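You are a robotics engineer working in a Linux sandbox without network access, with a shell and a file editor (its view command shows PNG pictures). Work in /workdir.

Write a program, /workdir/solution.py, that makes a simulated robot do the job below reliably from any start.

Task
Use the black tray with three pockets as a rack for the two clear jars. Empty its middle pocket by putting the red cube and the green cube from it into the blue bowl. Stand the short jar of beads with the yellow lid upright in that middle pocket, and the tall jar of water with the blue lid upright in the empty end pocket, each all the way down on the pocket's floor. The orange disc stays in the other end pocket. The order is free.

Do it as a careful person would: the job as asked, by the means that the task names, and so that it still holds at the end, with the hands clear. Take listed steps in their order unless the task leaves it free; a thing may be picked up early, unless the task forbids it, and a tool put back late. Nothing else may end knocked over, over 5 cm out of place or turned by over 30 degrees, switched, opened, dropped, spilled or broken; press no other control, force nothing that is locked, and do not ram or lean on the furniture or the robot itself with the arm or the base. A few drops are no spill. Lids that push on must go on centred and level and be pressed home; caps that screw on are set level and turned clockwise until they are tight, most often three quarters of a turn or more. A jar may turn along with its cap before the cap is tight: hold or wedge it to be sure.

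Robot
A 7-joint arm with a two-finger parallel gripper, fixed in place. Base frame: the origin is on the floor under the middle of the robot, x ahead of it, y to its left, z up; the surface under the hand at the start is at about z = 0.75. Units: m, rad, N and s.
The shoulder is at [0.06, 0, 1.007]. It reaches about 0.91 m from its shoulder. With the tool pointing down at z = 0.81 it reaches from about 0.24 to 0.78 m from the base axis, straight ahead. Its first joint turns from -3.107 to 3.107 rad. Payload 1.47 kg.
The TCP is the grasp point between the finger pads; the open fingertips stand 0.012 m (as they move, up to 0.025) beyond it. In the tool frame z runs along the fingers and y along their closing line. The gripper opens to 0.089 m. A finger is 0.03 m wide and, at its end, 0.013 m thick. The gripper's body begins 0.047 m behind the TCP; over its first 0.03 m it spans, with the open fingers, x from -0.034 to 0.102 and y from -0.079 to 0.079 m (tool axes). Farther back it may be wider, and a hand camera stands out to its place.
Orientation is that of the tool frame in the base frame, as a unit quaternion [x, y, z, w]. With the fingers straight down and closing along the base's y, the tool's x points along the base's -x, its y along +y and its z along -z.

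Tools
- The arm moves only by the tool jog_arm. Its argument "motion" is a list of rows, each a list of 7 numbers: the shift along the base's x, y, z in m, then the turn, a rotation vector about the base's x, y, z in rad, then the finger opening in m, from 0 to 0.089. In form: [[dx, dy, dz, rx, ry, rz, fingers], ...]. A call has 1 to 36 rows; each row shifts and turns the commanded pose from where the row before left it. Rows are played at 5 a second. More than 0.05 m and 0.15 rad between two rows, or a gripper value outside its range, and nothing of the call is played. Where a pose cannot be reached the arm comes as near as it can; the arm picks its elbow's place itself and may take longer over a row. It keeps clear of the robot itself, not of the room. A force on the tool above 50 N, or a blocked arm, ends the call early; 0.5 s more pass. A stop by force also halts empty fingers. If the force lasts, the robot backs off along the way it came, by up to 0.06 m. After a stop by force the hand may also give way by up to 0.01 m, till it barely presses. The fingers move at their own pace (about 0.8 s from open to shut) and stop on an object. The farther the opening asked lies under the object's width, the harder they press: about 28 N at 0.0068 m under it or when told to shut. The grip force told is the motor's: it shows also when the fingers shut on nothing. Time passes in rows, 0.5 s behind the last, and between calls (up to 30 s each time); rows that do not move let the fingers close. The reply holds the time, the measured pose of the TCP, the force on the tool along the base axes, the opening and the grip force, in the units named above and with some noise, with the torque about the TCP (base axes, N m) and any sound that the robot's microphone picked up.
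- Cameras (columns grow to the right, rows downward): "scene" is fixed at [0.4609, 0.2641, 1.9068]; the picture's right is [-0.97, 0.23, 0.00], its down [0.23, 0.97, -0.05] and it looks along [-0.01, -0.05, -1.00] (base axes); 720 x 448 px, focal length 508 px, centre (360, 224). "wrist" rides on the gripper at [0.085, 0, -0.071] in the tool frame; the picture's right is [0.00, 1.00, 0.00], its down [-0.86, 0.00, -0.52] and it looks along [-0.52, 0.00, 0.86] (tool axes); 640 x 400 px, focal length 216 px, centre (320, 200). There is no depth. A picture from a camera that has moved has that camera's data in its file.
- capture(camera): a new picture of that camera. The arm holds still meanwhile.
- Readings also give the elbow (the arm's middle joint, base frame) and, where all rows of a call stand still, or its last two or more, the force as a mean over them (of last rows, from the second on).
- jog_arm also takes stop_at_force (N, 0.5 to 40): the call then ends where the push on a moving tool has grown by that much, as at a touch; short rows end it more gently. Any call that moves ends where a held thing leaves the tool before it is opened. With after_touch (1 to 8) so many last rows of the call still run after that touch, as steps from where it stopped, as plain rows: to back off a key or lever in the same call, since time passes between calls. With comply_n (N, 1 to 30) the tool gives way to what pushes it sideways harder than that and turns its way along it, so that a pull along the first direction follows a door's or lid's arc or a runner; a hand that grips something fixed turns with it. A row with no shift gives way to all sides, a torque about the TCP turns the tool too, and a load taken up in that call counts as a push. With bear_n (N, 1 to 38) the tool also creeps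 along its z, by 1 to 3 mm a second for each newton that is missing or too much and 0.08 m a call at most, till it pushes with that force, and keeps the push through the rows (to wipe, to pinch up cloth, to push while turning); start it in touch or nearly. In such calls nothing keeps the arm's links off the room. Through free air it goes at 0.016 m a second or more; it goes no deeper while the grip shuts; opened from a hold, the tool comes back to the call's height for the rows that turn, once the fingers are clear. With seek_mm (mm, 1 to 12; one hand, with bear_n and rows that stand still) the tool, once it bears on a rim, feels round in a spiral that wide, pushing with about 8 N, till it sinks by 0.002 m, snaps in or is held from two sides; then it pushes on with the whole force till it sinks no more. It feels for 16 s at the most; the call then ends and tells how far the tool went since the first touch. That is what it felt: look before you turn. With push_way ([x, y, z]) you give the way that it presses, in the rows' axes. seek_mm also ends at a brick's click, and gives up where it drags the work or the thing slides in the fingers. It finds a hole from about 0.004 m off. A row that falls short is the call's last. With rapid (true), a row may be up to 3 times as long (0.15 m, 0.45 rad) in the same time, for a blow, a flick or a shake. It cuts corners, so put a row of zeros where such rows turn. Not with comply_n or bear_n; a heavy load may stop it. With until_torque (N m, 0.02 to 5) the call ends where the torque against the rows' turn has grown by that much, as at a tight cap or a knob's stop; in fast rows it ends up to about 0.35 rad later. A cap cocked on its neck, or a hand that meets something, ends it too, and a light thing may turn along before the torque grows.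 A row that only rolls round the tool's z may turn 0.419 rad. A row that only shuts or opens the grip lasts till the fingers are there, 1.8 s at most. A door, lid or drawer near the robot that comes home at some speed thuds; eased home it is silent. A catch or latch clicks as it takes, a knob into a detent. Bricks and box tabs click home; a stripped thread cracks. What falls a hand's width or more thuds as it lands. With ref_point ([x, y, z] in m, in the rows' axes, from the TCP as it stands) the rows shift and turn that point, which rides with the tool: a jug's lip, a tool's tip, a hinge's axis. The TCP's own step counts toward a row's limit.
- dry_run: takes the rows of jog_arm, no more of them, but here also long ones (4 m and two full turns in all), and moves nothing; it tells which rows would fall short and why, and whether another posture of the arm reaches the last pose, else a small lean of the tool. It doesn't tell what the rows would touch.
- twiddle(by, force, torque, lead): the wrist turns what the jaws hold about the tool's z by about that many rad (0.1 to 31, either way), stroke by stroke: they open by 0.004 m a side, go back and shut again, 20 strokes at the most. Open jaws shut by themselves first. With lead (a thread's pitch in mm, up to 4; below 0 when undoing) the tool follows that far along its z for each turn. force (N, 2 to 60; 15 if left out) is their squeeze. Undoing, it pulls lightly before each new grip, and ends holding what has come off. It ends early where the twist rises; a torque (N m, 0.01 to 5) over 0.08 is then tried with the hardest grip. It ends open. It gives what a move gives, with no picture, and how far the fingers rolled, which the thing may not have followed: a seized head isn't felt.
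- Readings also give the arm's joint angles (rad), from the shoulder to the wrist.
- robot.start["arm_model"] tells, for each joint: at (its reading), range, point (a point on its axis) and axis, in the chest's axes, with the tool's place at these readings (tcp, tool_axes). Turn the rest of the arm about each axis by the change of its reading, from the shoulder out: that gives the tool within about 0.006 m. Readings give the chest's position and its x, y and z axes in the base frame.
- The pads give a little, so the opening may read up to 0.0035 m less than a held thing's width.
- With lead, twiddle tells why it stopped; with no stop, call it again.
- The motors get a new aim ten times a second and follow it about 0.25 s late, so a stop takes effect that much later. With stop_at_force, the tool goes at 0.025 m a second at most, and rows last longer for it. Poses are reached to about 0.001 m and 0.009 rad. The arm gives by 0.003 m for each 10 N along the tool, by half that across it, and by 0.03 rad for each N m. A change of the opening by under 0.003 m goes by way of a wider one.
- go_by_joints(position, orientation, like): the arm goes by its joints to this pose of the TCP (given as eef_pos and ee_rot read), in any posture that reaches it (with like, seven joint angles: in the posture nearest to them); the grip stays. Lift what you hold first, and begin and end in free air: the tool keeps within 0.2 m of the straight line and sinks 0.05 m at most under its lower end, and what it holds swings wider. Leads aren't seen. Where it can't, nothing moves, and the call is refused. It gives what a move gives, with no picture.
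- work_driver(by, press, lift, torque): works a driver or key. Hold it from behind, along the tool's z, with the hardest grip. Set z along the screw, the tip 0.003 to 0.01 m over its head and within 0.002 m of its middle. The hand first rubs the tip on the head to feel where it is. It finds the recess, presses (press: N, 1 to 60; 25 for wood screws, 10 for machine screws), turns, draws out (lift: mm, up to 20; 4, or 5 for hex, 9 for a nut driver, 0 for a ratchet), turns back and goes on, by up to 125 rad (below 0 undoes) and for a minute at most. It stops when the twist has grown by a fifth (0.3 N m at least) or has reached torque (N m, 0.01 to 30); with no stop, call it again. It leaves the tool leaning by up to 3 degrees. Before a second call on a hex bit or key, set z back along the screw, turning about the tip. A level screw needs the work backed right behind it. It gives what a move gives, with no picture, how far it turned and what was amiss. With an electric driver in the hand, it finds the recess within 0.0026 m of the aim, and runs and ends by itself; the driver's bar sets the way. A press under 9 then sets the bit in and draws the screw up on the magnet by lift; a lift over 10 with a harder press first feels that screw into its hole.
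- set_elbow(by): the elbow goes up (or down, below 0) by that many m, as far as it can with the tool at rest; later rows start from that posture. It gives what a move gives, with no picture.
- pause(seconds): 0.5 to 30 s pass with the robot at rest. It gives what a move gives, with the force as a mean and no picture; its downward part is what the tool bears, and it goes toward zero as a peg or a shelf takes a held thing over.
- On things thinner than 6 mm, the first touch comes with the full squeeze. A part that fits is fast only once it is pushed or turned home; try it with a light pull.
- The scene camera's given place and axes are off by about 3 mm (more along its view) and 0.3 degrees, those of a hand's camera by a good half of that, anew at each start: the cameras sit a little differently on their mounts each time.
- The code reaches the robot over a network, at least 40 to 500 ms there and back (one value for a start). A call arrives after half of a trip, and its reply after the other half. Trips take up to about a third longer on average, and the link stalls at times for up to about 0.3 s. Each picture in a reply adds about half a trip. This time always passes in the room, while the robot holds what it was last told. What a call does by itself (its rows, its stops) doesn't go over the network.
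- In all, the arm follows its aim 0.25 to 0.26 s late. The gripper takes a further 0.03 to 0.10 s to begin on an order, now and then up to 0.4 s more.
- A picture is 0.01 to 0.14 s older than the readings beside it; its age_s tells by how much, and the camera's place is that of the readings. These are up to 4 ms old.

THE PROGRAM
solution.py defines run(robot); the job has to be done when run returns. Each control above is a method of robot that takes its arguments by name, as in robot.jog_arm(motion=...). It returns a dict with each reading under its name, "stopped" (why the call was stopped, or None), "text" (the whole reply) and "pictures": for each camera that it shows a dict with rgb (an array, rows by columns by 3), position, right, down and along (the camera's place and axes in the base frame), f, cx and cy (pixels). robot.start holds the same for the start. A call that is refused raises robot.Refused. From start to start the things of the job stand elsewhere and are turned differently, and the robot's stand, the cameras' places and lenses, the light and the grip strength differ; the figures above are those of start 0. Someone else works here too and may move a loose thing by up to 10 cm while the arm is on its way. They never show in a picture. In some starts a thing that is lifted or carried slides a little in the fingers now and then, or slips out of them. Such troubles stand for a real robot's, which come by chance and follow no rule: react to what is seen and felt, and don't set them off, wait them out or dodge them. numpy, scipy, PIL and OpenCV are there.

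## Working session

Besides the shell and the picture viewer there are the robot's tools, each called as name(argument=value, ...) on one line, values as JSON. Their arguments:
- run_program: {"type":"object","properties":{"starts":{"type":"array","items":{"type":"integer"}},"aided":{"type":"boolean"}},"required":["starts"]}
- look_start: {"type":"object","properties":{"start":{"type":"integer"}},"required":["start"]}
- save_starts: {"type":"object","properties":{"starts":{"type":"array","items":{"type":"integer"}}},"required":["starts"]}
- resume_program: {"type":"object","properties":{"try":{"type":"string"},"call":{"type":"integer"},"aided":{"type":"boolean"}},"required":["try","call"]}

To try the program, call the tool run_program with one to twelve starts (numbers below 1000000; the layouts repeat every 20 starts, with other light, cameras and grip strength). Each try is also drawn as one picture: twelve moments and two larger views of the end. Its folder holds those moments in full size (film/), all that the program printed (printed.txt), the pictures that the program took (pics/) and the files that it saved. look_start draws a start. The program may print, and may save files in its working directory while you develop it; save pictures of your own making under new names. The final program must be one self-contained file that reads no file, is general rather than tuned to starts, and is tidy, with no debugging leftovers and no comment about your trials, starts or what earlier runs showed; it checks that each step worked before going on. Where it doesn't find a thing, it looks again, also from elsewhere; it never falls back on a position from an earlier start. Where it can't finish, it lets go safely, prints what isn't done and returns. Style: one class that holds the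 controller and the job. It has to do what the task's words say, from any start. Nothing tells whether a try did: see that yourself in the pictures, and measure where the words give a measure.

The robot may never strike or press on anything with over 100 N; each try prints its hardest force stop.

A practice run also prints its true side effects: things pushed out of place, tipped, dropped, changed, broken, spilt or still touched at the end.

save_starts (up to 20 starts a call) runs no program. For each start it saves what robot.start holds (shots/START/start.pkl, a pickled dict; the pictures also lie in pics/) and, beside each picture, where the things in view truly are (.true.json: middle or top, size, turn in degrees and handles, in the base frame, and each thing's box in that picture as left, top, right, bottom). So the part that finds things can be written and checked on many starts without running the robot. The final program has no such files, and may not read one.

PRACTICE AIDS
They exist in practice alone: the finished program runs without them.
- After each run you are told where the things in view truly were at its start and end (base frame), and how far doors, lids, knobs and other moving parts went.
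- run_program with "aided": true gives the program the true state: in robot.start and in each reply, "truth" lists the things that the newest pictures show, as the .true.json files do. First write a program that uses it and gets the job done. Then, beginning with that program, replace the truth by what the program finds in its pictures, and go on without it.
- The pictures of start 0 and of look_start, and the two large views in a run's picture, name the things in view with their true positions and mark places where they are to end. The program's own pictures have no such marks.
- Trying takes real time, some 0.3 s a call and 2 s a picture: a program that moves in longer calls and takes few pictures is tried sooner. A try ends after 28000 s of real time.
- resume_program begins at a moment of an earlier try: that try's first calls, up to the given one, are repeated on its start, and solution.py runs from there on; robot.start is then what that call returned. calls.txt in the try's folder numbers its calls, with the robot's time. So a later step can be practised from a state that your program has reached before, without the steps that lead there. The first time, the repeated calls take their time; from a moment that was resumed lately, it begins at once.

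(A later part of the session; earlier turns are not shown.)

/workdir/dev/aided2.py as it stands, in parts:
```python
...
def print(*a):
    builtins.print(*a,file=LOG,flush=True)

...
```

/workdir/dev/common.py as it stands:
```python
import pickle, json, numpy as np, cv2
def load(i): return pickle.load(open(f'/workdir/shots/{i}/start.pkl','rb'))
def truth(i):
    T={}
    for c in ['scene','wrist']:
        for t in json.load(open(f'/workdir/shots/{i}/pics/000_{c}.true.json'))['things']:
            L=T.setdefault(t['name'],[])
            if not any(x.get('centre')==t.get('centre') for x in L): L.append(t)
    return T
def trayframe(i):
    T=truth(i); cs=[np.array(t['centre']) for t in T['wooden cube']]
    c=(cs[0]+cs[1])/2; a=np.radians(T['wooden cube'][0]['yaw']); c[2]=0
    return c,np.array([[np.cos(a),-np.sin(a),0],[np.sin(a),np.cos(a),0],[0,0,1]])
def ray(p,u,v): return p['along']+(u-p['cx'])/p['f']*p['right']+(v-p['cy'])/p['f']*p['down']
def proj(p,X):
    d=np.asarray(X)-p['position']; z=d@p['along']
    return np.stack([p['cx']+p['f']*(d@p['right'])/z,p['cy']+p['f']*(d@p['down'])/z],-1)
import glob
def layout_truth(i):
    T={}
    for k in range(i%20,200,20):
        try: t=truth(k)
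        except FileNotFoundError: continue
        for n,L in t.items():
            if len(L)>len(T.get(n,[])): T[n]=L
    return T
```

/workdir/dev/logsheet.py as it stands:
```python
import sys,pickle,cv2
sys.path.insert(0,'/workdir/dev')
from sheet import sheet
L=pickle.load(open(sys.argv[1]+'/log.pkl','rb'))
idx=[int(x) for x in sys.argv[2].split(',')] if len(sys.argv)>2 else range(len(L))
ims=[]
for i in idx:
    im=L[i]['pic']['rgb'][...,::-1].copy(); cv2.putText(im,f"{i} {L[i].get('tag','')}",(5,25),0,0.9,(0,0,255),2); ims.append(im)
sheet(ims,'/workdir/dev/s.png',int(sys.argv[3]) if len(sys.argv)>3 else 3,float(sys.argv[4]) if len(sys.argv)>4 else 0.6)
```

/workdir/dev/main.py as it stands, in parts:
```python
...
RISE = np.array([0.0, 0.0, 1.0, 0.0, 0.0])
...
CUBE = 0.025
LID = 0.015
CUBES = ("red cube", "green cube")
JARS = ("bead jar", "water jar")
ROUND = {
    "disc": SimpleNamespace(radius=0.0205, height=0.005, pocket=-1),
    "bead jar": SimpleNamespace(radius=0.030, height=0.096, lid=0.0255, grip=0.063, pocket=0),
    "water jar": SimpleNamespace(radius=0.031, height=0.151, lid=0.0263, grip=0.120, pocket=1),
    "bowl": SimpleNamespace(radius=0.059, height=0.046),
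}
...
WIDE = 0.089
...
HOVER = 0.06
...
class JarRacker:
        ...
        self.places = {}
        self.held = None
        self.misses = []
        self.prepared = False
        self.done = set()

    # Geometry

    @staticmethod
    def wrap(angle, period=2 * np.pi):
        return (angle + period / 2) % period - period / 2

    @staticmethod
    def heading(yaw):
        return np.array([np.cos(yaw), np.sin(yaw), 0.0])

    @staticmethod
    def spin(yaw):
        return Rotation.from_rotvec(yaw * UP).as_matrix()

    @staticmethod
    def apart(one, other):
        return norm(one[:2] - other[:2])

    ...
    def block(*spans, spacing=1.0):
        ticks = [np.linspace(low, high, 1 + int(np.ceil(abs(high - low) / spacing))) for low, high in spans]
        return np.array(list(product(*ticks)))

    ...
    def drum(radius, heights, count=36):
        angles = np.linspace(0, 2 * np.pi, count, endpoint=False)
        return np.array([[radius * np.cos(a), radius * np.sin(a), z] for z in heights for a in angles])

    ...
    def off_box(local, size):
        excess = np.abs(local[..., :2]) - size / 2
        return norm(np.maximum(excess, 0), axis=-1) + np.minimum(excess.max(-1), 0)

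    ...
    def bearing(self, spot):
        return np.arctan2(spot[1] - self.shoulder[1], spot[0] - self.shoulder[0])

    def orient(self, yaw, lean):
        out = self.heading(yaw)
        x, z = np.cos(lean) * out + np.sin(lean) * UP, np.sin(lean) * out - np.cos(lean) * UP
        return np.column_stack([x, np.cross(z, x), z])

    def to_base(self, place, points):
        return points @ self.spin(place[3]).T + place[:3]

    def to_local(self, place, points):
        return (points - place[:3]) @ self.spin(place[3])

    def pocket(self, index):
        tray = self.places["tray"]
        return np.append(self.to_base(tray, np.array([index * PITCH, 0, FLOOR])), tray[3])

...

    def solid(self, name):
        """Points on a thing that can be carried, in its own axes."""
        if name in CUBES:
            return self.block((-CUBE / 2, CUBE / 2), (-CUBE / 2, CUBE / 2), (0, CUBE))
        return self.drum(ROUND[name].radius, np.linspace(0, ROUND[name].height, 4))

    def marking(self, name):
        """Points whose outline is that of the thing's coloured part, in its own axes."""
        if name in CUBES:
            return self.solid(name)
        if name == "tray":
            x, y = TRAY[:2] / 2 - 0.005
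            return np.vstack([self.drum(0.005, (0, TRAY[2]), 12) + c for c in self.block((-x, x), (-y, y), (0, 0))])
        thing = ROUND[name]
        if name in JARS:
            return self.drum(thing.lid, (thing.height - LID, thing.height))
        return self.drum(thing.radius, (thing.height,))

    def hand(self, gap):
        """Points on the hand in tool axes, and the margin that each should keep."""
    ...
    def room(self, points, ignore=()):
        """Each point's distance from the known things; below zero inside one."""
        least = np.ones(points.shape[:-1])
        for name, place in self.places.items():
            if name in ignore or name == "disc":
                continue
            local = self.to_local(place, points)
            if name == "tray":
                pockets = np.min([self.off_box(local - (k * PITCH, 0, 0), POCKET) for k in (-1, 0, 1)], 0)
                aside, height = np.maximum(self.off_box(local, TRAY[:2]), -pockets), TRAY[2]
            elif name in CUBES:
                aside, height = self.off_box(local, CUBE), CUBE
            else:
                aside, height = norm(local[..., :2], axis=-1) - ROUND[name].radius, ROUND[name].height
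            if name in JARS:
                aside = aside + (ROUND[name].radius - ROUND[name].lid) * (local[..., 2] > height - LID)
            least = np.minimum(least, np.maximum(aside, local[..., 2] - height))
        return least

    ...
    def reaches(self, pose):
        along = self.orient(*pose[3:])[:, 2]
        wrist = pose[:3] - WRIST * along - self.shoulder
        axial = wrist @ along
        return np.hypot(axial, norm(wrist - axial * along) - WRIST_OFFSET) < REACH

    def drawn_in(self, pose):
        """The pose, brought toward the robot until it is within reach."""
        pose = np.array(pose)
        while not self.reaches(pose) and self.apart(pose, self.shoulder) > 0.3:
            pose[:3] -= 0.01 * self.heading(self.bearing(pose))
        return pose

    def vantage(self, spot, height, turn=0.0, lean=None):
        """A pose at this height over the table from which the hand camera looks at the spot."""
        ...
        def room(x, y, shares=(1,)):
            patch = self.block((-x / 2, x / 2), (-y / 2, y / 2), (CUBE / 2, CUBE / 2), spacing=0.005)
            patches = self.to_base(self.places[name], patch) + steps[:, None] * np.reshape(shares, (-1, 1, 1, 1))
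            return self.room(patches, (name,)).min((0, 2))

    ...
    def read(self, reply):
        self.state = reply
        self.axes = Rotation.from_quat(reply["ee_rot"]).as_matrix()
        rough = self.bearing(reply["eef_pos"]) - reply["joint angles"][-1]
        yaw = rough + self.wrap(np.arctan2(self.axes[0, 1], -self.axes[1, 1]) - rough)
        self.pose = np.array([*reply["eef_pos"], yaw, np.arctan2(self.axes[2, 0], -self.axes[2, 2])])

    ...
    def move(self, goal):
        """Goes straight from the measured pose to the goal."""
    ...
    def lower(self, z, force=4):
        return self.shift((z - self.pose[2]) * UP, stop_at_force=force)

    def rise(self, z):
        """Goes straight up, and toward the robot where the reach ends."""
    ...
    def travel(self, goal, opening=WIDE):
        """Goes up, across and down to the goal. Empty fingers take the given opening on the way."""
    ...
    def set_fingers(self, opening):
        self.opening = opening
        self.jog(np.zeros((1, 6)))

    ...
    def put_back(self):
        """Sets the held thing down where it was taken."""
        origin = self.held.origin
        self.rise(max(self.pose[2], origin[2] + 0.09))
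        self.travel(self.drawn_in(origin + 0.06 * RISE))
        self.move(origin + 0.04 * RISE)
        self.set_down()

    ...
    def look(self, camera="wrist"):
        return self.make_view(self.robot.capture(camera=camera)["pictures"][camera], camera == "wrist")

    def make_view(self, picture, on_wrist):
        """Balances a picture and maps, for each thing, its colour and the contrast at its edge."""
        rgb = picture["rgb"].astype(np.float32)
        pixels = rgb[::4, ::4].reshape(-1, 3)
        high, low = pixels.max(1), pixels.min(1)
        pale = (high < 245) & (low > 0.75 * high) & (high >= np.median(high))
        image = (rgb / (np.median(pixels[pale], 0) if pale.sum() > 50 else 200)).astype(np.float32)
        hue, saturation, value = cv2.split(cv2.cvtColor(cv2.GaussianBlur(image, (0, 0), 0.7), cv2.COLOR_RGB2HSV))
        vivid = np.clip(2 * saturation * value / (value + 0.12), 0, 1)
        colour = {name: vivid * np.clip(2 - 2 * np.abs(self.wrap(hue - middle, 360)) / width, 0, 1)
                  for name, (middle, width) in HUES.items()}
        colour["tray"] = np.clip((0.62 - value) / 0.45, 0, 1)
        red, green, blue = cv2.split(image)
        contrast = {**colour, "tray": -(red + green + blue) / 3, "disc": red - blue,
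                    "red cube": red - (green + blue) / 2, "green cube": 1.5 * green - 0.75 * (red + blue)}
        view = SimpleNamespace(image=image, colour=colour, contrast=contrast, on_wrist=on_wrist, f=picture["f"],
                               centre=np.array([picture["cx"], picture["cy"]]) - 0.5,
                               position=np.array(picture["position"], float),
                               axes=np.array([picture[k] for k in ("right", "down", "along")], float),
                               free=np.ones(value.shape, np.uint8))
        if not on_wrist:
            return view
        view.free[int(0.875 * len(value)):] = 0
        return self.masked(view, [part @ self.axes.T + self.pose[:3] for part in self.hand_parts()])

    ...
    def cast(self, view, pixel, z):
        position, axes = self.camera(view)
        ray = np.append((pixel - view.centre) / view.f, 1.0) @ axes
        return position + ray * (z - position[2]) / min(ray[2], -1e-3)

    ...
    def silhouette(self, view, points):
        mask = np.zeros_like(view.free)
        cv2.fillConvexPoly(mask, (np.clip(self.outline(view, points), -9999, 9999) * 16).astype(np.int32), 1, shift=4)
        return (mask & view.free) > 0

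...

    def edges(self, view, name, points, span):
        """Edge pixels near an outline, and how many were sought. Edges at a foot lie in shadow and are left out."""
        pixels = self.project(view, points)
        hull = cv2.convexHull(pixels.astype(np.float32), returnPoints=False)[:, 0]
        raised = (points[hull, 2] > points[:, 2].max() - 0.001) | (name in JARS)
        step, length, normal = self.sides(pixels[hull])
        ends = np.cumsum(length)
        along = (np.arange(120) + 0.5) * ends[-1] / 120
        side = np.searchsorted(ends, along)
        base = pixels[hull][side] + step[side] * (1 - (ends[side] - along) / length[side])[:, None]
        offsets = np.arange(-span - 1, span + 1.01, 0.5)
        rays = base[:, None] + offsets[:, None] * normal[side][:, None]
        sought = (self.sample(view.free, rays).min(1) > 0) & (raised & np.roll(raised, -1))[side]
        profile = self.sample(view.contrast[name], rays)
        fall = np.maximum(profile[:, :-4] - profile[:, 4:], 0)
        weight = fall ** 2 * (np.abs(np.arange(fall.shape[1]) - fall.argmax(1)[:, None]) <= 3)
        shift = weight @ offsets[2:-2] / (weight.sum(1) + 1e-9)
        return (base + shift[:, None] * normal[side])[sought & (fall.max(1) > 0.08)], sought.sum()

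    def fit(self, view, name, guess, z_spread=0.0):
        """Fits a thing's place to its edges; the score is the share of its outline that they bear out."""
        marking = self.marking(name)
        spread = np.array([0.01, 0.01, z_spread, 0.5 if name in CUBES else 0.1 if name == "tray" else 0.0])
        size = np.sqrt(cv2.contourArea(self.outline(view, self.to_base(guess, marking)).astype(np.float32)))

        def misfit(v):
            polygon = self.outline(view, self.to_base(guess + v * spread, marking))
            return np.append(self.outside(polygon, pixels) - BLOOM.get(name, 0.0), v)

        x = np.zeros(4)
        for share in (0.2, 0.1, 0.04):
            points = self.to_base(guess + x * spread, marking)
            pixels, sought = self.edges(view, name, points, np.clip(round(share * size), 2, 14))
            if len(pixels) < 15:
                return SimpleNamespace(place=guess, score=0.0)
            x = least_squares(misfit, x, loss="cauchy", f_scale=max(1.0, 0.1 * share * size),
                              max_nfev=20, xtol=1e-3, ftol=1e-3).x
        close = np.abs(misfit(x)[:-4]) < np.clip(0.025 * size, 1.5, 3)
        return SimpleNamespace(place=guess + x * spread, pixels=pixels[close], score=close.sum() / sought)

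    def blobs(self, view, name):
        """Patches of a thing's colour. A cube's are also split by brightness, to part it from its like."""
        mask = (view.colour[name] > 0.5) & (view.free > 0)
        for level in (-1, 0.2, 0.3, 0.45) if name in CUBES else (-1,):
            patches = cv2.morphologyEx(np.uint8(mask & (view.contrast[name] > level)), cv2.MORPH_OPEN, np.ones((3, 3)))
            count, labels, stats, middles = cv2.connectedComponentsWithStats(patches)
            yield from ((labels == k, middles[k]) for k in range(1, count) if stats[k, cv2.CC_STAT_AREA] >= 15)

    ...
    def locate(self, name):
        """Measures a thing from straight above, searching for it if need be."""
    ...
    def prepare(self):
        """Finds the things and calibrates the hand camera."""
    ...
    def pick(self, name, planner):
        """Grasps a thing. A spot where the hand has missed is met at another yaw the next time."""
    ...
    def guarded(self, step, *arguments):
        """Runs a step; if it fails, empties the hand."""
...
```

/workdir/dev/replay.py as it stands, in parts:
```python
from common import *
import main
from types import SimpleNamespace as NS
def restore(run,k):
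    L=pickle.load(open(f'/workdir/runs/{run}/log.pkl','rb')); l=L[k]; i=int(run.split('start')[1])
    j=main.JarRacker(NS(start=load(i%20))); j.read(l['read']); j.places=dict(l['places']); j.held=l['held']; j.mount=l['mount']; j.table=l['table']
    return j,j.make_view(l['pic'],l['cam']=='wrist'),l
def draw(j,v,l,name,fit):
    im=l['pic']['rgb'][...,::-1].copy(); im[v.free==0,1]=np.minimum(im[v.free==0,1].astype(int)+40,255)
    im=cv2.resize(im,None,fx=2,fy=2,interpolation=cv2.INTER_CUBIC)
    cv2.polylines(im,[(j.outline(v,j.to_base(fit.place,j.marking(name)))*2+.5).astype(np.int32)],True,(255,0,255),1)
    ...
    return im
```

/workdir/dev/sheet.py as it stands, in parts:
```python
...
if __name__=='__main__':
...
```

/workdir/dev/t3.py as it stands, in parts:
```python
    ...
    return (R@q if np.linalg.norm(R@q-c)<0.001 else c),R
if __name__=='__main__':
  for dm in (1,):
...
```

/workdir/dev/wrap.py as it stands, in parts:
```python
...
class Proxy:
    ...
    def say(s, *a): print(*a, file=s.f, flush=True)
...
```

View /workdir/dev/s.png

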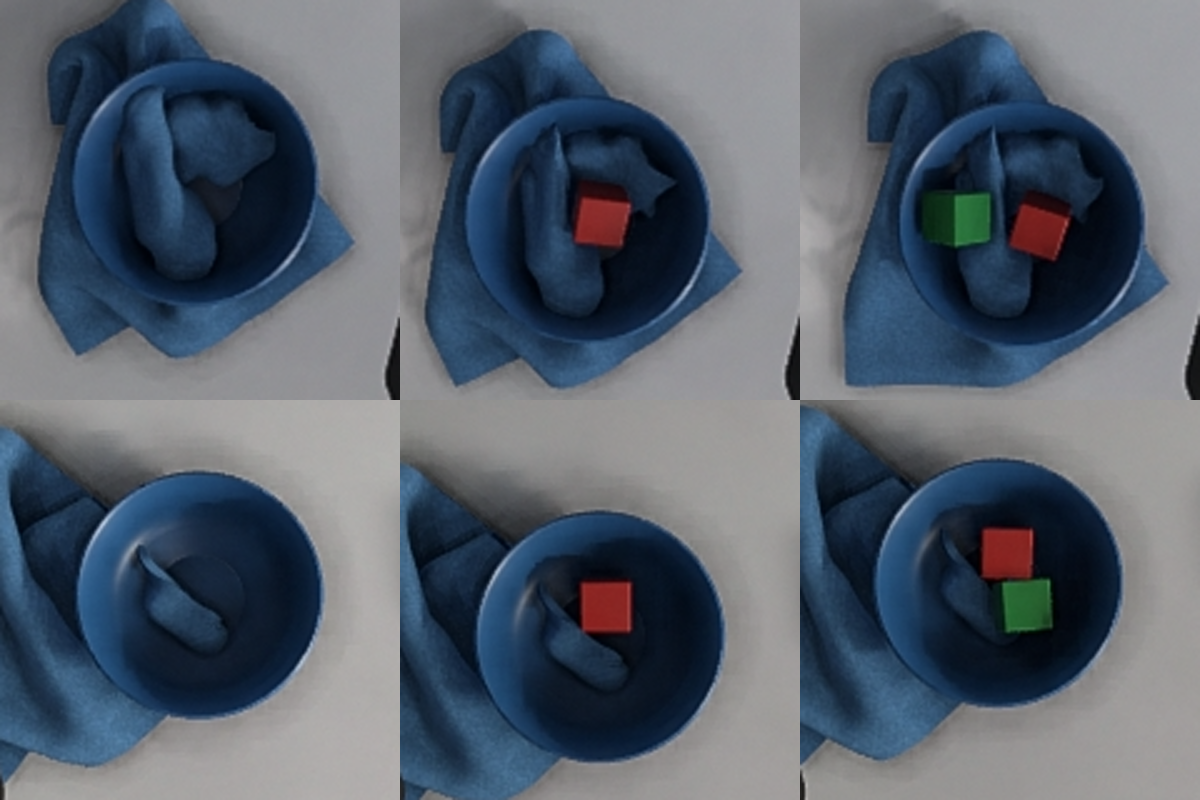

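```bash
cd /workdir && python3 dev/logsheet.py runs/014_start82 29,30,31,34 2 1.0
```

```text
(no output)
```

View /workdir/dev/s.png

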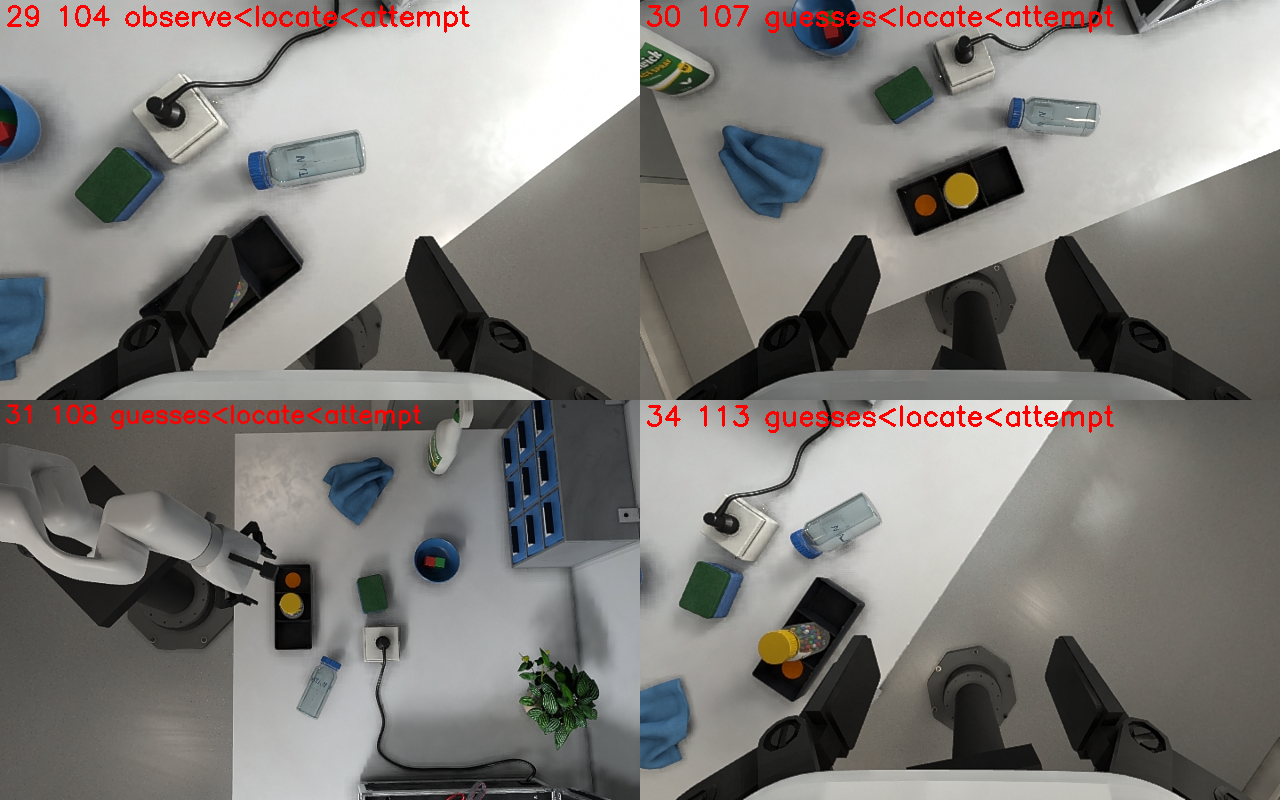

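```bash
cd /workdir && cat > dev/test_topple.py <<'EOF'

# ---- topple test ----
MODE='data'
class Topple(Traced):
    def topple(s,name,rng):
        s.locate(name); s.pick(name,s.plan_jar_grasp); s.rise(s.pose[2]+HOVER); o=s.held.origin.copy(); g=ROUND[name].grip; r=ROUND[name].radius; H=ROUND[name].height
        tray=s.places['tray']
        for _ in range(500):
            k=rng.uniform(0,.6); spot=o[:3]*(1-k)+k*s.pocket(ROUND[name].pocket)[:3]; yaw=s.bearing(spot)+rng.uniform(-1.5,1.5); sign=rng.choice([-1,1]); tilt=sign*(.55 if name=='water jar' else .8)
            pose=np.array([*spot[:2],s.table+g*np.cos(tilt)+r*abs(np.sin(tilt))+.003,yaw,o[4]+tilt])
            foot=spot+g*np.sin(tilt)*s.heading(yaw); line=foot-sign*s.heading(yaw)*np.linspace(0,H+.03,8)[:,None]; line[:,2]=s.table+.02
            loc=s.to_local(tray,line)
            if s.reaches(pose) and s.reaches(pose+.07*RISE) and s.room(line).min()>.04 and loc[:,1].min()>-.10 and loc[:,1].max()<.14 and loc[:,0].max()<.36 and loc[:,0].min()>-.42 and s.room(s.hand(.089)[0]@s.orient(*pose[3:]).T+pose[:3]).min()>.01 and (s.hand(.089)[0]@s.orient(*pose[3:]).T+pose[:3])[:,2].min()>s.table+.012: break
        else: s.robot.say('no topple spot'); s.put_back(); return
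        s.robot.say('TOPPLE',name,pose.round(3))
        s.travel(s.drawn_in(np.array([*pose[:2],o[2]+HOVER,yaw,o[4]]))); s.move(pose+.05*RISE); s.lower(pose[2]); s.held=None; s.set_fingers(WIDE); s.rise(s.pose[2]+.07)
        s.places[name]=np.array([*s.pose[:2],s.table,0.]); return line[4]
    def work(s):
        if not s.prepared:
            s.prepare(); rng=np.random.default_rng(int(abs(s.robot.start['eef_pos'][0])*1e4))
            for name in JARS:
                try: mid=s.topple(name,rng)
                except RuntimeError as e: s.robot.say('harness',e); continue
                if mid is None: continue
                if MODE=='data':
                    for h,off in ((.2,0),(.23,.06),(.33,.2)):
                        s.travel(s.vantage(mid+off*s.heading(rng.uniform(0,6.3)),h)); s.look()
                    s.look('scene'); del s.places[name]
                else:
                    old=s.rack_jar; s.rack_jar=lambda n: (_ for _ in ()).throw(RuntimeError('stood')); 
                    for _ in range(3):
                        s.guarded(s.attempt,name)
                        if 'stood' in open('log.txt').read().split('TOPPLE')[-1]: break
                    del s.rack_jar
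def run(robot):
    P = Proxy(robot); j = P.job = Topple(P)
    try: j.guarded(j.work)
    except Exception: traceback.print_exc(); P.say(traceback.format_exc())
    finally:
        P.say('END', j.done, time.process_time()); pickle.dump(P.log, open('log.pkl', 'wb'))
EOF
cat dev/main.py dev/wrap.py dev/test_topple.py > solution.py
```

```text
(no output)
```

run_program(starts=[100,101,102,105,107,110], aided=true)

```text
start 100: the program ran to its end; ended at 126 s after 76 calls; force stops 0; side effects: none; picture: runs/015_start100/film.png
truly, at the start (base frame, m): wooden cube middle [0.525, 0.242, 0.766], turned -45.0 degrees; sample bowl middle [0.502, 0.488, 0.773], turned 0.0 degrees; wooden cube middle [0.493, 0.211, 0.766], turned -45.0 degrees; bead jar middle [0.25, 0.419, 0.796], turned 10.0 degrees; sorting tray middle compartment top [0.509, 0.226, 0.753], turned -45.0 degrees; water jar middle [0.821, -0.001, 0.824], turned -59.0 degrees; sorting tray right compartment top [0.561, 0.174, 0.753], turned -45.0 degrees
truly, at the end (base frame, m): wooden cube middle [0.525, 0.242, 0.766], turned -45.0 degrees; sample bowl middle [0.502, 0.488, 0.773], turned 0.0 degrees; wooden cube middle [0.493, 0.211, 0.766], turned -45.0 degrees; bead jar middle [0.334, 0.371, 0.796], turned -74.0 degrees; sorting tray middle compartment top [0.509, 0.226, 0.753], turned -45.0 degrees; water jar middle [0.676, 0.084, 0.781], turned -13.0 degrees; sorting tray right compartment top [0.561, 0.174, 0.753], turned -45.0 degrees; trainer mains plug middle [0.747, 0.314, 0.795], turned -45.0 degrees; black sorting tray middle [0.509, 0.226, 0.766], turned -45.0 degrees; sponge middle [0.636, 0.396, 0.766]; disc piece middle [0.457, 0.279,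 0.756], turned -45.0 degrees; bead jar lid middle [0.334, 0.371, 0.839], turned -74.0 degrees; water jar lid middle [0.66, 0.015, 0.781], turned -13.0 degrees
truly, parts that move: left latch lever turns from 0 (shut) to 110 (open) degrees: -0 at the start, -0 to -0 on the way, -0 at the end; carrying handle turns from 0 (shut) to 90 (open) degrees: -0 at the start, -0 to -0 on the way, -0 at the end; ribbon cable turns from -70 (shut) to 70 (open) degrees: 0 at the start, 0 to 0 on the way, 0 at the end; left latch loop turns from 0 (shut) to 170 (open) degrees: 0 at the start, 0 to 0 on the way, 0 at the end

start 101: the program ran to its end; ended at 135 s after 75 calls; force stops 0; side effects: none; picture: runs/015_start101/film.png
truly, at the start (base frame, m): wooden cube middle [0.312, 0.383, 0.766], turned -45.0 degrees; sample bowl middle [0.472, 0.685, 0.773], turned 140.0 degrees; wooden cube middle [0.281, 0.352, 0.766], turned -45.0 degrees; bead jar middle [0.122, 0.443, 0.796], turned 105.0 degrees; sorting tray middle compartment top [0.297, 0.368, 0.753], turned -45.0 degrees; water jar middle [0.617, 0.096, 0.824], turned 117.0 degrees; sorting tray right compartment top [0.349, 0.315, 0.753], turned -45.0 degrees; bead jar lid middle [0.122, 0.443, 0.839], turned 105.0 degrees; disc piece middle [0.245, 0.42, 0.756], turned -45.0 degrees; black sorting tray middle [0.297, 0.368, 0.766], turned -45.0 degrees
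truly, at the end (base frame, m): wooden cube middle [0.312, 0.383, 0.766], turned -45.0 degrees; sample bowl middle [0.472, 0.685, 0.773], turned 140.0 degrees; wooden cube middle [0.281, 0.352, 0.766], turned -45.0 degrees; sorting tray middle compartment top [0.297, 0.368, 0.753], turned -45.0 degrees; water jar middle [0.518, 0.217, 0.781], turned 159.0 degrees; sorting tray right compartment top [0.349, 0.315, 0.753], turned -45.0 degrees; bead jar lid middle [0.139, 0.387, 0.839], turned 117.0 degrees; black sorting tray middle [0.297, 0.368, 0.766], turned -45.0 degrees; water jar lid middle [0.543, 0.283, 0.781], turned 159.0 degrees; disc piece middle [0.245, 0.42, 0.756], turned -45.0 degrees; trainer mains plug middle [0.534, 0.456, 0.795], turned -45.0 degrees; sponge middle [0.424, 0.538, 0.766]
truly, parts that move: left latch lever turns from 0 (shut) to 110 (open) degrees: -0 at the start, -0 to -0 on the way, -0 at the end; ribbon cable turns from -70 (shut) to 70 (open) degrees: 0 at the start, 0 to 0 on the way, 0 at the end; ribbon cable turns from -70 (shut) to 70 (open) degrees: -0 at the start, -0 to -0 on the way, -0 at the end; left latch loop turns from 0 (shut) to 170 (open) degrees: 0 at the start, 0 to 0 on the way, 0 at the end; carrying handle turns from 0 (shut) to 90 (open) degrees: -0 at the start, -0 to -0 on the way, -0 at the end; top right parts cabinet drawer slides from 0 (shut) to 125 (open) mm: 0 at the start, 0 to 0 on the way, 0 at the end; middle right parts cabinet drawer slides from 0 (shut) to 125 (open) mm: 0 at the start, 0 to 0 on the way, 0 at the end; top middle parts cabinet drawer slides from 0 (shut) to 125 (open) mm: 0 at the start, 0 to 0 on the way, 0 at the end

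start 102: the program ran to its end; ended at 142 s after 75 calls; force stops 0; side effects: none; picture: runs/015_start102/film.png
truly, at the start (base frame, m): wooden cube middle [0.277, -0.489, 0.766], turned -135.0 degrees; sample bowl middle [0.61, -0.663, 0.773], turned 11.0 degrees; wooden cube middle [0.246, -0.458, 0.766], turned -135.0 degrees; bead jar middle [0.497, -0.173, 0.796], turned -175.0 degrees; sorting tray middle compartment top [0.262, -0.474, 0.753], turned -135.0 degrees; water jar middle [0.052, -0.713, 0.824], turned 121.0 degrees; sorting tray right compartment top [0.209, -0.526, 0.753], turned -135.0 degrees; disc piece middle [0.314, -0.422, 0.756], turned -135.0 degrees; black sorting tray middle [0.262, -0.474, 0.766], turned -135.0 degrees; bead jar lid middle [0.497, -0.173, 0.839], turned -175.0 degrees; sponge middle [0.431, -0.601, 0.766]; trainer mains plug middle [0.349, -0.711, 0.795], turned -135.0 degrees
truly, at the end (base frame, m): wooden cube middle [0.277, -0.489, 0.766], turned -135.0 degrees; sample bowl middle [0.61, -0.663, 0.773], turned 11.0 degrees; wooden cube middle [0.246, -0.458, 0.766], turned -135.0 degrees; bead jar middle [0.503, -0.156, 0.796], turned -94.0 degrees; sorting tray middle compartment top [0.262, -0.474, 0.753], turned -135.0 degrees; water jar middle [0.166, -0.628, 0.781], turned -114.0 degrees; sorting tray right compartment top [0.209, -0.526, 0.753], turned -135.0 degrees; trainer mains plug middle [0.349, -0.711, 0.795], turned -135.0 degrees; sponge middle [0.431, -0.601, 0.766]; water jar lid middle [0.23, -0.656, 0.781], turned -114.0 degrees; black sorting tray middle [0.262, -0.474, 0.766], turned -135.0 degrees; disc piece middle [0.314, -0.422, 0.756], turned -135.0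 degrees
truly, parts that move: left latch lever turns from 0 (shut) to 110 (open) degrees: -0 at the start, -0 to -0 on the way, -0 at the end; left latch loop turns from 0 (shut) to 170 (open) degrees: 0 at the start, 0 to 0 on the way, 0 at the end; top right parts cabinet drawer slides from 0 (shut) to 125 (open) mm: 0 at the start, 0 to 0 on the way, 0 at the end; middle right parts cabinet drawer slides from 0 (shut) to 125 (open) mm: 0 at the start, 0 to 0 on the way, 0 at the end; middle middle parts cabinet drawer slides from 0 (shut) to 125 (open) mm: 0 at the start, 0 to 0 on the way, 0 at the end; bottom right parts cabinet drawer slides from 0 (shut) to 125 (open) mm: 0 at the start, 0 to 0 on the way, 0 at the end; ribbon cable turns from -70 (shut) to 70 (open) degrees: 0 at the start, 0 to 0 on the way, 0 at the end; carrying handle turns from 0 (shut) to 90 (open) degrees: -0 at the start, -0 to -0 on the way, -0 at the end

start 105: the program ran to its end; ended at 66 s after 36 calls; force stops 0; side effects: none; picture: runs/015_start105/film.png
truly, at the start (base frame, m): wooden cube middle [0.489, 0.277, 0.766], turned -45.0 degrees; sample bowl middle [0.523, 0.605, 0.773], turned -151.0 degrees; wooden cube middle [0.458, 0.246, 0.766], turned -45.0 degrees; bead jar middle [0.24, 0.366, 0.796], turned 175.0 degrees; sorting tray middle compartment top [0.474, 0.262, 0.753], turned -45.0 degrees; water jar middle [0.676, -0.083, 0.824], turned -97.0 degrees; sorting tray right compartment top [0.526, 0.209, 0.753], turned -45.0 degrees; water jar lid middle [0.676, -0.083, 0.894], turned -97.0 degrees
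truly, at the end (base frame, m): wooden cube middle [0.489, 0.277, 0.766], turned -45.0 degrees; sample bowl middle [0.523, 0.605, 0.773], turned -151.0 degrees; wooden cube middle [0.458, 0.246, 0.766], turned -45.0 degrees; bead jar middle [0.237, 0.371, 0.796], turned 152.0 degrees; sorting tray middle compartment top [0.474, 0.262, 0.753], turned -45.0 degrees; water jar middle [0.676, -0.083, 0.824], turned -97.0 degrees; sorting tray right compartment top [0.526, 0.209, 0.753], turned -45.0 degrees; bead jar lid middle [0.237, 0.371, 0.839], turned 152.0 degrees; disc piece middle [0.422, 0.314, 0.756], turned -45.0 degrees; black sorting tray middle [0.474, 0.262, 0.766], turned -45.0 degrees; cleaning cloth middle [0.366, 0.637, 0.763]; sponge middle [0.601, 0.431, 0.766]
truly, parts that move: left latch lever turns from 0 (shut) to 110 (open) degrees: -0 at the start, -0 to -0 on the way, -0 at the end; left latch loop turns from 0 (shut) to 170 (open) degrees: 0 at the start, 0 to 0 on the way, 0 at the end; spray bottle trigger turns from 0 (shut) to 20 (open) degrees: -0 at the start, -0 to -0 on the way, -0 at the end; top right parts cabinet drawer slides from 0 (shut) to 125 (open) mm: 0 at the start, 0 to 0 on the way, 0 at the end

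start 107: the program ran to its end; ended at 120 s after 76 calls; force stops 0; side effects: none; picture: runs/015_start107/film.png
truly, at the start (base frame, m): wooden cube middle [0.489, 0.207, 0.766], turned -45.0 degrees; sample bowl middle [0.554, 0.552, 0.773], turned 133.0 degrees; wooden cube middle [0.458, 0.176, 0.766], turned -45.0 degrees; bead jar middle [0.176, 0.393, 0.796], turned -40.0 degrees; sorting tray middle compartment top [0.474, 0.191, 0.753], turned -45.0 degrees; water jar middle [0.757, -0.132, 0.824], turned 126.0 degrees; sorting tray right compartment top [0.526, 0.139, 0.753], turned -45.0 degrees; water jar lid middle [0.757, -0.132, 0.894], turned 126.0 degrees
truly, at the end (base frame, m): wooden cube middle [0.489, 0.207, 0.766], turned -45.0 degrees; sample bowl middle [0.554, 0.552, 0.773], turned 133.0 degrees; wooden cube middle [0.458, 0.176, 0.766], turned -45.0 degrees; bead jar middle [0.327, 0.349, 0.796], turned -25.0 degrees; sorting tray middle compartment top [0.474, 0.191, 0.753], turned -45.0 degrees; water jar middle [0.636, 0.059, 0.781], turned 170.0 degrees; sorting tray right compartment top [0.526, 0.139, 0.753], turned -45.0 degrees; water jar lid middle [0.648, 0.128, 0.781], turned 170.0 degrees; left latch lever middle [0.951, -0.073, 0.822], turned to -0.0 degrees (shut 0.0, open 110.0); left latch loop middle [0.952, -0.073, 0.809], turned to 0.0 degrees (shut 0.0, open 170.0)
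truly, parts that move: left latch lever turns from 0 (shut) to 110 (open) degrees: -0 at the start, -0 to -0 on the way, -0 at the end; carrying handle turns from 0 (shut) to 90 (open) degrees: -0 at the start, -0 to -0 on the way, -0 at the end; left latch loop turns from 0 (shut) to 170 (open) degrees: 0 at the start, 0 to 0 on the way, 0 at the end; top right parts cabinet drawer slides from 0 (shut) to 125 (open) mm: 0 at the start, 0 to 0 on the way, 0 at the end; middle right parts cabinet drawer slides from 0 (shut) to 125 (open) mm: 0 at the start, 0 to 0 on the way, 0 at the end; ribbon cable turns from -70 (shut) to 70 (open) degrees: 0 at the start, 0 to 0 on the way, 0 at the end; ribbon cable turns from -70 (shut) to 70 (open) degrees: 0 at the start, 0 to 0 on the way, 0 at the end; ribbon cable turns from -70 (shut) to 70 (open) degrees: -0 at the start, -0 to -0 on the way, -0 at the end

start 110: the program ran to its end; ended at 112 s after 79 calls; force stops 0; side effects: none; picture: runs/015_start110/film.png
truly, at the start (base frame, m): wooden cube middle [0.489, 0.277, 0.766], turned -45.0 degrees; sample bowl middle [0.352, 0.64, 0.774], turned -127.0 degrees; wooden cube middle [0.458, 0.246, 0.766], turned -45.0 degrees; bead jar middle [0.132, 0.561, 0.796], turned 138.0 degrees; sorting tray middle compartment top [0.474, 0.262, 0.753], turned -45.0 degrees; water jar middle [0.607, 0.013, 0.824], turned 120.0 degrees; sorting tray right compartment top [0.525, 0.209, 0.753], turned -45.0 degrees; disc piece middle [0.422, 0.314, 0.756], turned -45.0 degrees; bead jar lid middle [0.132, 0.561, 0.839], turned 138.0 degrees; black sorting tray middle [0.474, 0.262, 0.766], turned -45.0 degrees; cleaning cloth middle [0.37,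 0.637, 0.763]; sponge middle [0.601, 0.432, 0.766]; trainer mains plug middle [0.711, 0.35, 0.795], turned -45.0 degrees
truly, at the end (base frame, m): wooden cube middle [0.489, 0.277, 0.766], turned -45.0 degrees; sample bowl middle [0.352, 0.64, 0.774], turned -127.0 degrees; wooden cube middle [0.458, 0.246, 0.766], turned -45.0 degrees; bead jar middle [0.24, 0.525, 0.796], turned 135.0 degrees; sorting tray middle compartment top [0.474, 0.262, 0.753], turned -45.0 degrees; water jar middle [0.55, 0.081, 0.781], turned 68.0 degrees; sorting tray right compartment top [0.525, 0.209, 0.753], turned -45.0 degrees; black sorting tray middle [0.474, 0.262, 0.766], turned -45.0 degrees; disc piece middle [0.422, 0.314, 0.756], turned -45.0 degrees; water jar lid middle [0.485, 0.108, 0.781], turned 68.0 degrees; bead jar lid middle [0.24, 0.525, 0.839], turned 135.0 degrees; sponge middle [0.601, 0.432, 0.766]; trainer mains plug middle [0.711, 0.35, 0.795], turned -45.0 degrees
```

```bash
cd /workdir && tail -12 runs/015_start105/log.txt | sed 's/ j \[[^]]*\]//' | cut -c1-220; python3 - <<'EOF'
s=open('dev/main.py').read()
def rep(a,b,n=1):
    global s
    assert s.count(a)==n,(a,s.count(a))
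    s=s.replace(a,b)
rep('''ROUND = {
''','''FALLEN = {f"fallen {name}": name for name in JARS}
ROUND = {
''')
rep('''        if name in CUBES:
            return self.block((-CUBE / 2, CUBE / 2), (-CUBE / 2, CUBE / 2), (0, CUBE))
        return self.drum(''','''        if name in CUBES:
            return self.block((-CUBE / 2, CUBE / 2), (-CUBE / 2, CUBE / 2), (0, CUBE))
        if name in FALLEN:
            return self.laid(name, self.solid(FALLEN[name]))
        return self.drum(''')
rep('''    def solid(self, name):
''','''    @staticmethod
    def laid(name, points):
        """Turns points of a standing jar into those of the fallen one."""
        jar, (x, y, z) = ROUND[FALLEN[name]], np.transpose(points)
        return np.transpose([jar.height - LID / 2 - z, y, jar.radius + x])

    def solid(self, name):
''')
rep('''            return self.solid(name)
        if name == "tray":
''','''            return self.solid(name)
        if name in FALLEN:
            return self.laid(name, self.marking(FALLEN[name]))
        if name == "tray":
''')
rep('''            else:
                aside, height = norm(local''','''            elif name in FALLEN:
                low, high = self.solid(name).min(0), self.solid(name).max(0)
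                aside, height = self.off_box(local - (low + high) / 2, (high - low)[:2]), high[2]
            else:
                aside, height = norm(local''')
rep('''        colour["tray"] = np.clip''','''        colour.update({name: colour[jar] for name, jar in FALLEN.items()})
        colour["tray"] = np.clip''')
rep('''    def edges(self, view, name, points, span):
        """Edge pixels near an outline, and how many were sought. Edges at a foot lie in shadow and are left out."""''',
'''    def edges(self, view, name, points, span, top_only):
        """Pixels near an outline where a thing's contrast falls off, and how many were sought."""''')
rep('''points[:, 2].max() - 0.001) | (name in JARS)''','''points[:, 2].max() - 0.001) | (not top_only)''')
rep('''        """Fits a thing's place to its edges; the score is the share of its outline that they bear out."""
        marking = self.marking(name)
        spread = np.array([0.01, 0.01, z_spread, 0.5 if name in CUBES else 0.1 if name == "tray" else 0.0])
''','''        """Fits a thing's place to its edges, but for those in the shadow at its foot.

        The score is the share of its outline that they bear out.
        """
        marking = self.marking(name)
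        spread = np.array([0.01, 0.01, z_spread, 0.0 if name in ROUND else 0.1 if name == "tray" else 0.5])
''')
rep('''np.clip(round(share * size), 2, 14))''','''np.clip(round(share * size), 2, 14), name in (*CUBES, "tray"))''')
open('dev/main.py','w').write(s)
EOF
cat > dev/f1.py <<'EOF'
from replay import *
import glob
from numpy.linalg import norm
name='fallen water jar'
def cases():
    for run in ['014_start82']+[r.split('/')[-1] for r in sorted(glob.glob('/workdir/runs/015_*'))]:
        L=pickle.load(open(f'/workdir/runs/{run}/log.pkl','rb'))
        ks=[29,30,31,32,33,34,35,36] if '82' in run else range(len(L)-4,len(L))
        for k in ks:
            T=L[k]['T']
            if T['water jar'][0]['tilt']<80: continue
            c,l=np.array(T['water jar'][0]['centre']),np.array(T['water jar lid'][0]['centre']); d=c-l
            yield run,k,np.array([*l[:2],.751,np.arctan2(d[1],d[0])])
if __name__=='__main__':
  for run,k,tr in cases():
    j,v,l=restore(run,k); marking=j.marking(name); out=[]
    for blob,pixel in j.blobs(v,name):
        def overlap(place):
            model=j.silhouette(v,j.to_base(place,marking)); return (model&blob).sum()/(model|blob).sum()
        g=np.array([*j.cast(v,pixel,j.table+.031)[:2],j.table,0])
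        if j.apart(g,j.shoulder)>.95: continue
        g=max((g+(0,0,0,a) for a in np.arange(0,np.pi,np.pi/12)),key=overlap)
        if overlap(g)<.3: continue
        f=j.fit(v,name,g); sc=[]
        for flip in (0,np.pi):
            best=(0,)
            for a in np.linspace(-.24,.24,13):
                p=f.place+(0,0,0,flip+a); body=j.to_base(p,j.solid(name)[:108])
                px,n=j.edges(v,'tray',body,2,False); sil=j.silhouette(v,body)
                if n>30: best=max(best,(round(len(px)/n,2),round(float(j.wrap(p[3]-tr[3])),2),round(float(np.median(v.colour['tray'][sil])),2),round(float(np.median(v.colour['bowl'][sil])),2)))
            sc.append(tuple(map(float,best)))
        e=j.apart(f.place,tr)
        out.append(f"\n    {'TRUE ' if e<.03 else 'false'} e{e*1000:.0f} yaw{j.wrap(f.place[3]-tr[3],np.pi):.2f} sc{f.score:.2f} ov{overlap(f.place):.2f} {sc}")
    print(run,k,l['cam'],''.join(out))
EOF
cd dev && python3 f1.py
```

```text
30 PIC 11 wrist observe<approach<pick
   see! bead jar [0.2407 0.3666 0.7509 0.    ] 0.97 err [0.7 0.6]
   plan {'score': 0.003, 'room': 0.0685, 'pose': [0.2407, 0.3666, 0.8139, 1.1129, 0.0], 'gap': 0.089}
31 move<travel<approach 1 t 58.5 [0.2409, 0.3671, 0.8693] F [-0.3, 0.0, 0.1] g 0.0889  
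32 shift<lower<pick 2 t 61.4 [0.2395, 0.367, 0.8126] F [0.6, -0.1, -1.0] g 0.0889  
33 PIC 12 wrist straddles<pick<topple
34 set_fingers<grasp<pick 1 t 63.4 [0.2397, 0.3667, 0.8126] F [-0.4, 0.1, 0.3] g 0.0592  
35 shift<rise<topple 4 t 65.2 [0.2421, 0.3686, 0.8781] F [0.2, -2.6, 11.3] g 0.0267  
harness the bead jar slipped out
36 shift<rise<travel 4 t 66.4 [0.2408, 0.3694, 0.9012] F [-1.6, 1.7, 2.8] g 0.0001 stopped in row 3: the held thing left the tool; the commande 
harness the arm was stopped: stopped in row 3: the held thing left the tool; the commanded pose is now the measured one
END set() 7.490151049
014_start82 29 wrist 
    false e367 yaw0.03 sc0.50 ov0.42 [(0.02, 0.27, 0.0, 0.02), (0.0,)]
    TRUE  e1 yaw0.01 sc0.83 ov0.84 [(0.15, 2.95, 0.0, 0.0), (0.85, 0.01, 0.0, 0.01)]
    false e412 yaw-0.02 sc0.26 ov0.52 [(0.0,), (0.03, -0.06, 0.0, 0.0)]
014_start82 30 wrist 
    TRUE  e1 yaw-0.10 sc1.00 ov0.82 [(0.23, 3.0, 0.0, 0.05), (0.82, -0.02, 0.0, 0.11)]
014_start82 31 scene 
    TRUE  e6 yaw-0.00 sc1.00 ov0.70 [(0.15, 2.9, 0.0, 0.05), (0.82, -0.0, 0.0, 0.11)]
014_start82 32 wrist 
    TRUE  e3 yaw-0.05 sc0.95 ov0.92 [(0.15, 3.05, 0.0, 0.08), (0.93, -0.01, 0.0, 0.14)]
014_start82 33 scene 
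    TRUE  e6 yaw-0.00 sc1.00 ov0.71 [(0.15, 2.98, 0.0, 0.06), (0.83, -0.0, 0.0, 0.15)]
014_start82 34 wrist 
    TRUE  e2 yaw0.16 sc0.82 ov0.73 [(0.19, 3.06, 0.0, 0.0), (0.8, -0.04, 0.0, 0.07)]
    false e170 yaw-0.82 sc0.42 ov0.28 [(0.13, -0.94, 0.0, 0.0), (0.19, 2.45, 0.0, 0.0)]
    false e422 yaw-0.33 sc0.19 ov0.38 [(0.11, 2.77, 0.0, 0.91), (0.06, -0.37, 0.0, 0.0)]
014_start82 35 scene 
    TRUE  e6 yaw-0.00 sc1.00 ov0.71 [(0.15, 2.98, 0.0, 0.07), (0.82, 0.04, 0.0, 0.15)]
014_start82 36 wrist 
    false e387 yaw0.81 sc0.56 ov0.63 [(0.06, -2.1, 0.0, 0.16), (0.0,)]
    false e231 yaw-1.32 sc0.38 ov0.30 [(0.16, -1.48, 0.0, 0.13), (0.39, 1.58, 0.24, 0.0)]
015_start100 20 wrist 
    TRUE  e2 yaw-0.02 sc0.93 ov0.88 [(0.82, -0.02, 0.0, 0.02), (0.03, 3.08, 0.0, 0.0)]
    false e482 yaw0.25 sc0.61 ov0.54 [(0.0,), (0.05, -3.13, 0.15, 0.0)]
015_start100 21 wrist 
    TRUE  e2 yaw-0.02 sc0.77 ov0.75 [(0.83, -0.02, 0.0, 0.07), (0.04, -3.04, 0.0, 0.01)]
015_start100 22 wrist 
    TRUE  e3 yaw-0.10 sc0.81 ov0.55 [(0.88, 0.02, 0.0, 0.05), (0.1, 3.04, 0.0, 0.0)]
015_start100 23 scene 
    TRUE  e5 yaw-0.16 sc0.88 ov0.70 [(0.84, -0.0, 0.0, 0.16), (0.04, 2.9, 0.0, 0.07)]
015_start101 20 wrist 
    false e380 yaw0.60 sc0.68 ov0.69 [(0.0,), (0.08, 0.68, 0.0, 0.09)]
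    TRUE  e0 yaw-0.03 sc0.88 ov0.86 [(0.18, -3.05, 0.0, 0.02), (0.76, 0.01, 0.0, 0.07)]
015_start101 21 wrist 
    TRUE  e1 yaw-0.05 sc0.97 ov0.88 [(0.19, -3.12, 0.0, 0.01), (0.75, -0.01, 0.0, 0.03)]
    false e236 yaw0.05 sc0.40 ov0.29 [(0.18, -2.85, 0.43, 0.0), (0.02, 0.29, 0.0, 0.02)]
015_start101 22 wrist 
    TRUE  e1 yaw0.02 sc1.00 ov0.79 [(0.22, -2.88, 0.0, 0.02), (0.77, -0.06, 0.0, 0.03)]
015_start101 23 scene 
    TRUE  e3 yaw-0.03 sc1.00 ov0.85 [(0.29, -3.05, 0.0, 0.02), (0.87, -0.03, 0.0, 0.03)]
015_start102 20 wrist 
    false e356 yaw0.62 sc0.52 ov0.60 [(0.01, 0.38, 0.0, 0.06), (0.0,)]
    TRUE  e1 yaw-0.03 sc0.90 ov0.87 [(0.84, -0.03, 0.0, 0.06), (0.27, 3.07, 0.0, 0.0)]
    false e381 yaw0.57 sc0.42 ov0.58 [(0.0,), (0.03, 0.73, 0.0, 0.0)]
015_start102 21 wrist 
    TRUE  e2 yaw-0.17 sc0.82 ov0.82 [(0.85, -0.01, 0.0, 0.06), (0.27, 3.05, 0.0, 0.0)]
015_start102 22 wrist 
    TRUE  e1 yaw-0.15 sc1.00 ov0.84 [(0.13, -0.27, 0.0, 0.0), (0.32, 3.12, 0.0, 0.0)]
015_start102 23 scene 
    TRUE  e2 yaw-0.07 sc1.00 ov0.83 [(0.96, 0.01, 0.0, 0.12), (0.33, 3.07, 0.0, 0.01)]
015_start107 20 wrist 
    TRUE  e2 yaw-0.03 sc0.75 ov0.85 [(0.17, 3.03, 0.0, 0.0), (0.82, 0.01, 0.0, 0.06)]
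015_start107 21 wrist 
    TRUE  e3 yaw0.11 sc0.81 ov0.85 [(0.18, -2.83, 0.0, 0.02), (0.84, -0.01, 0.0, 0.04)]
    false e406 yaw0.26 sc0.63 ov0.63 [(0.0,), (0.13, 0.3, 0.23, 0.1)]
    false e410 yaw-1.47 sc0.97 ov0.93 [(0.12, 1.47, 0.0, 0.07), (0.0,)]
015_start107 22 wrist 
    TRUE  e3 yaw-0.07 sc1.00 ov0.79 [(0.25, 3.04, 0.0, 0.0), (1.0, 0.01, 0.0, 0.06)]
    false e373 yaw-0.35 sc0.00 ov0.42 [(0.0,), (0.02, -0.11, 0.0, 0.06)]
015_start107 23 scene 
    TRUE  e8 yaw-0.13 sc1.00 ov0.73 [(0.18, 2.81, 0.0, 0.0), (0.83, -0.01, 0.0, 0.0)]
    false e267 yaw1.18 sc0.43 ov0.32 [(0.12, -1.92, 0.0, 0.0), (0.57, 1.34, 0.58, 0.0)]
015_start110 22 wrist 
    TRUE  e1 yaw0.02 sc0.82 ov0.84 [(0.17, -3.01, 0.0, 0.0), (0.82, 0.02, 0.0, 0.06)]
015_start110 23 wrist 
    false e446 yaw-0.93 sc0.30 ov0.45 [(0.0,), (0.0, -0.69, 0.0, 0.0)]
    TRUE  e0 yaw-0.01 sc0.95 ov0.83 [(0.08, -2.91, 0.47, 0.0), (0.82, 0.03, 0.0, 0.03)]
015_start110 24 wrist 
    TRUE  e5 yaw0.47 sc0.85 ov0.64 [(0.25, 0.59, 0.0, 0.05), (0.07, -2.79, 0.0, 0.0)]
015_start110 25 scene 
```

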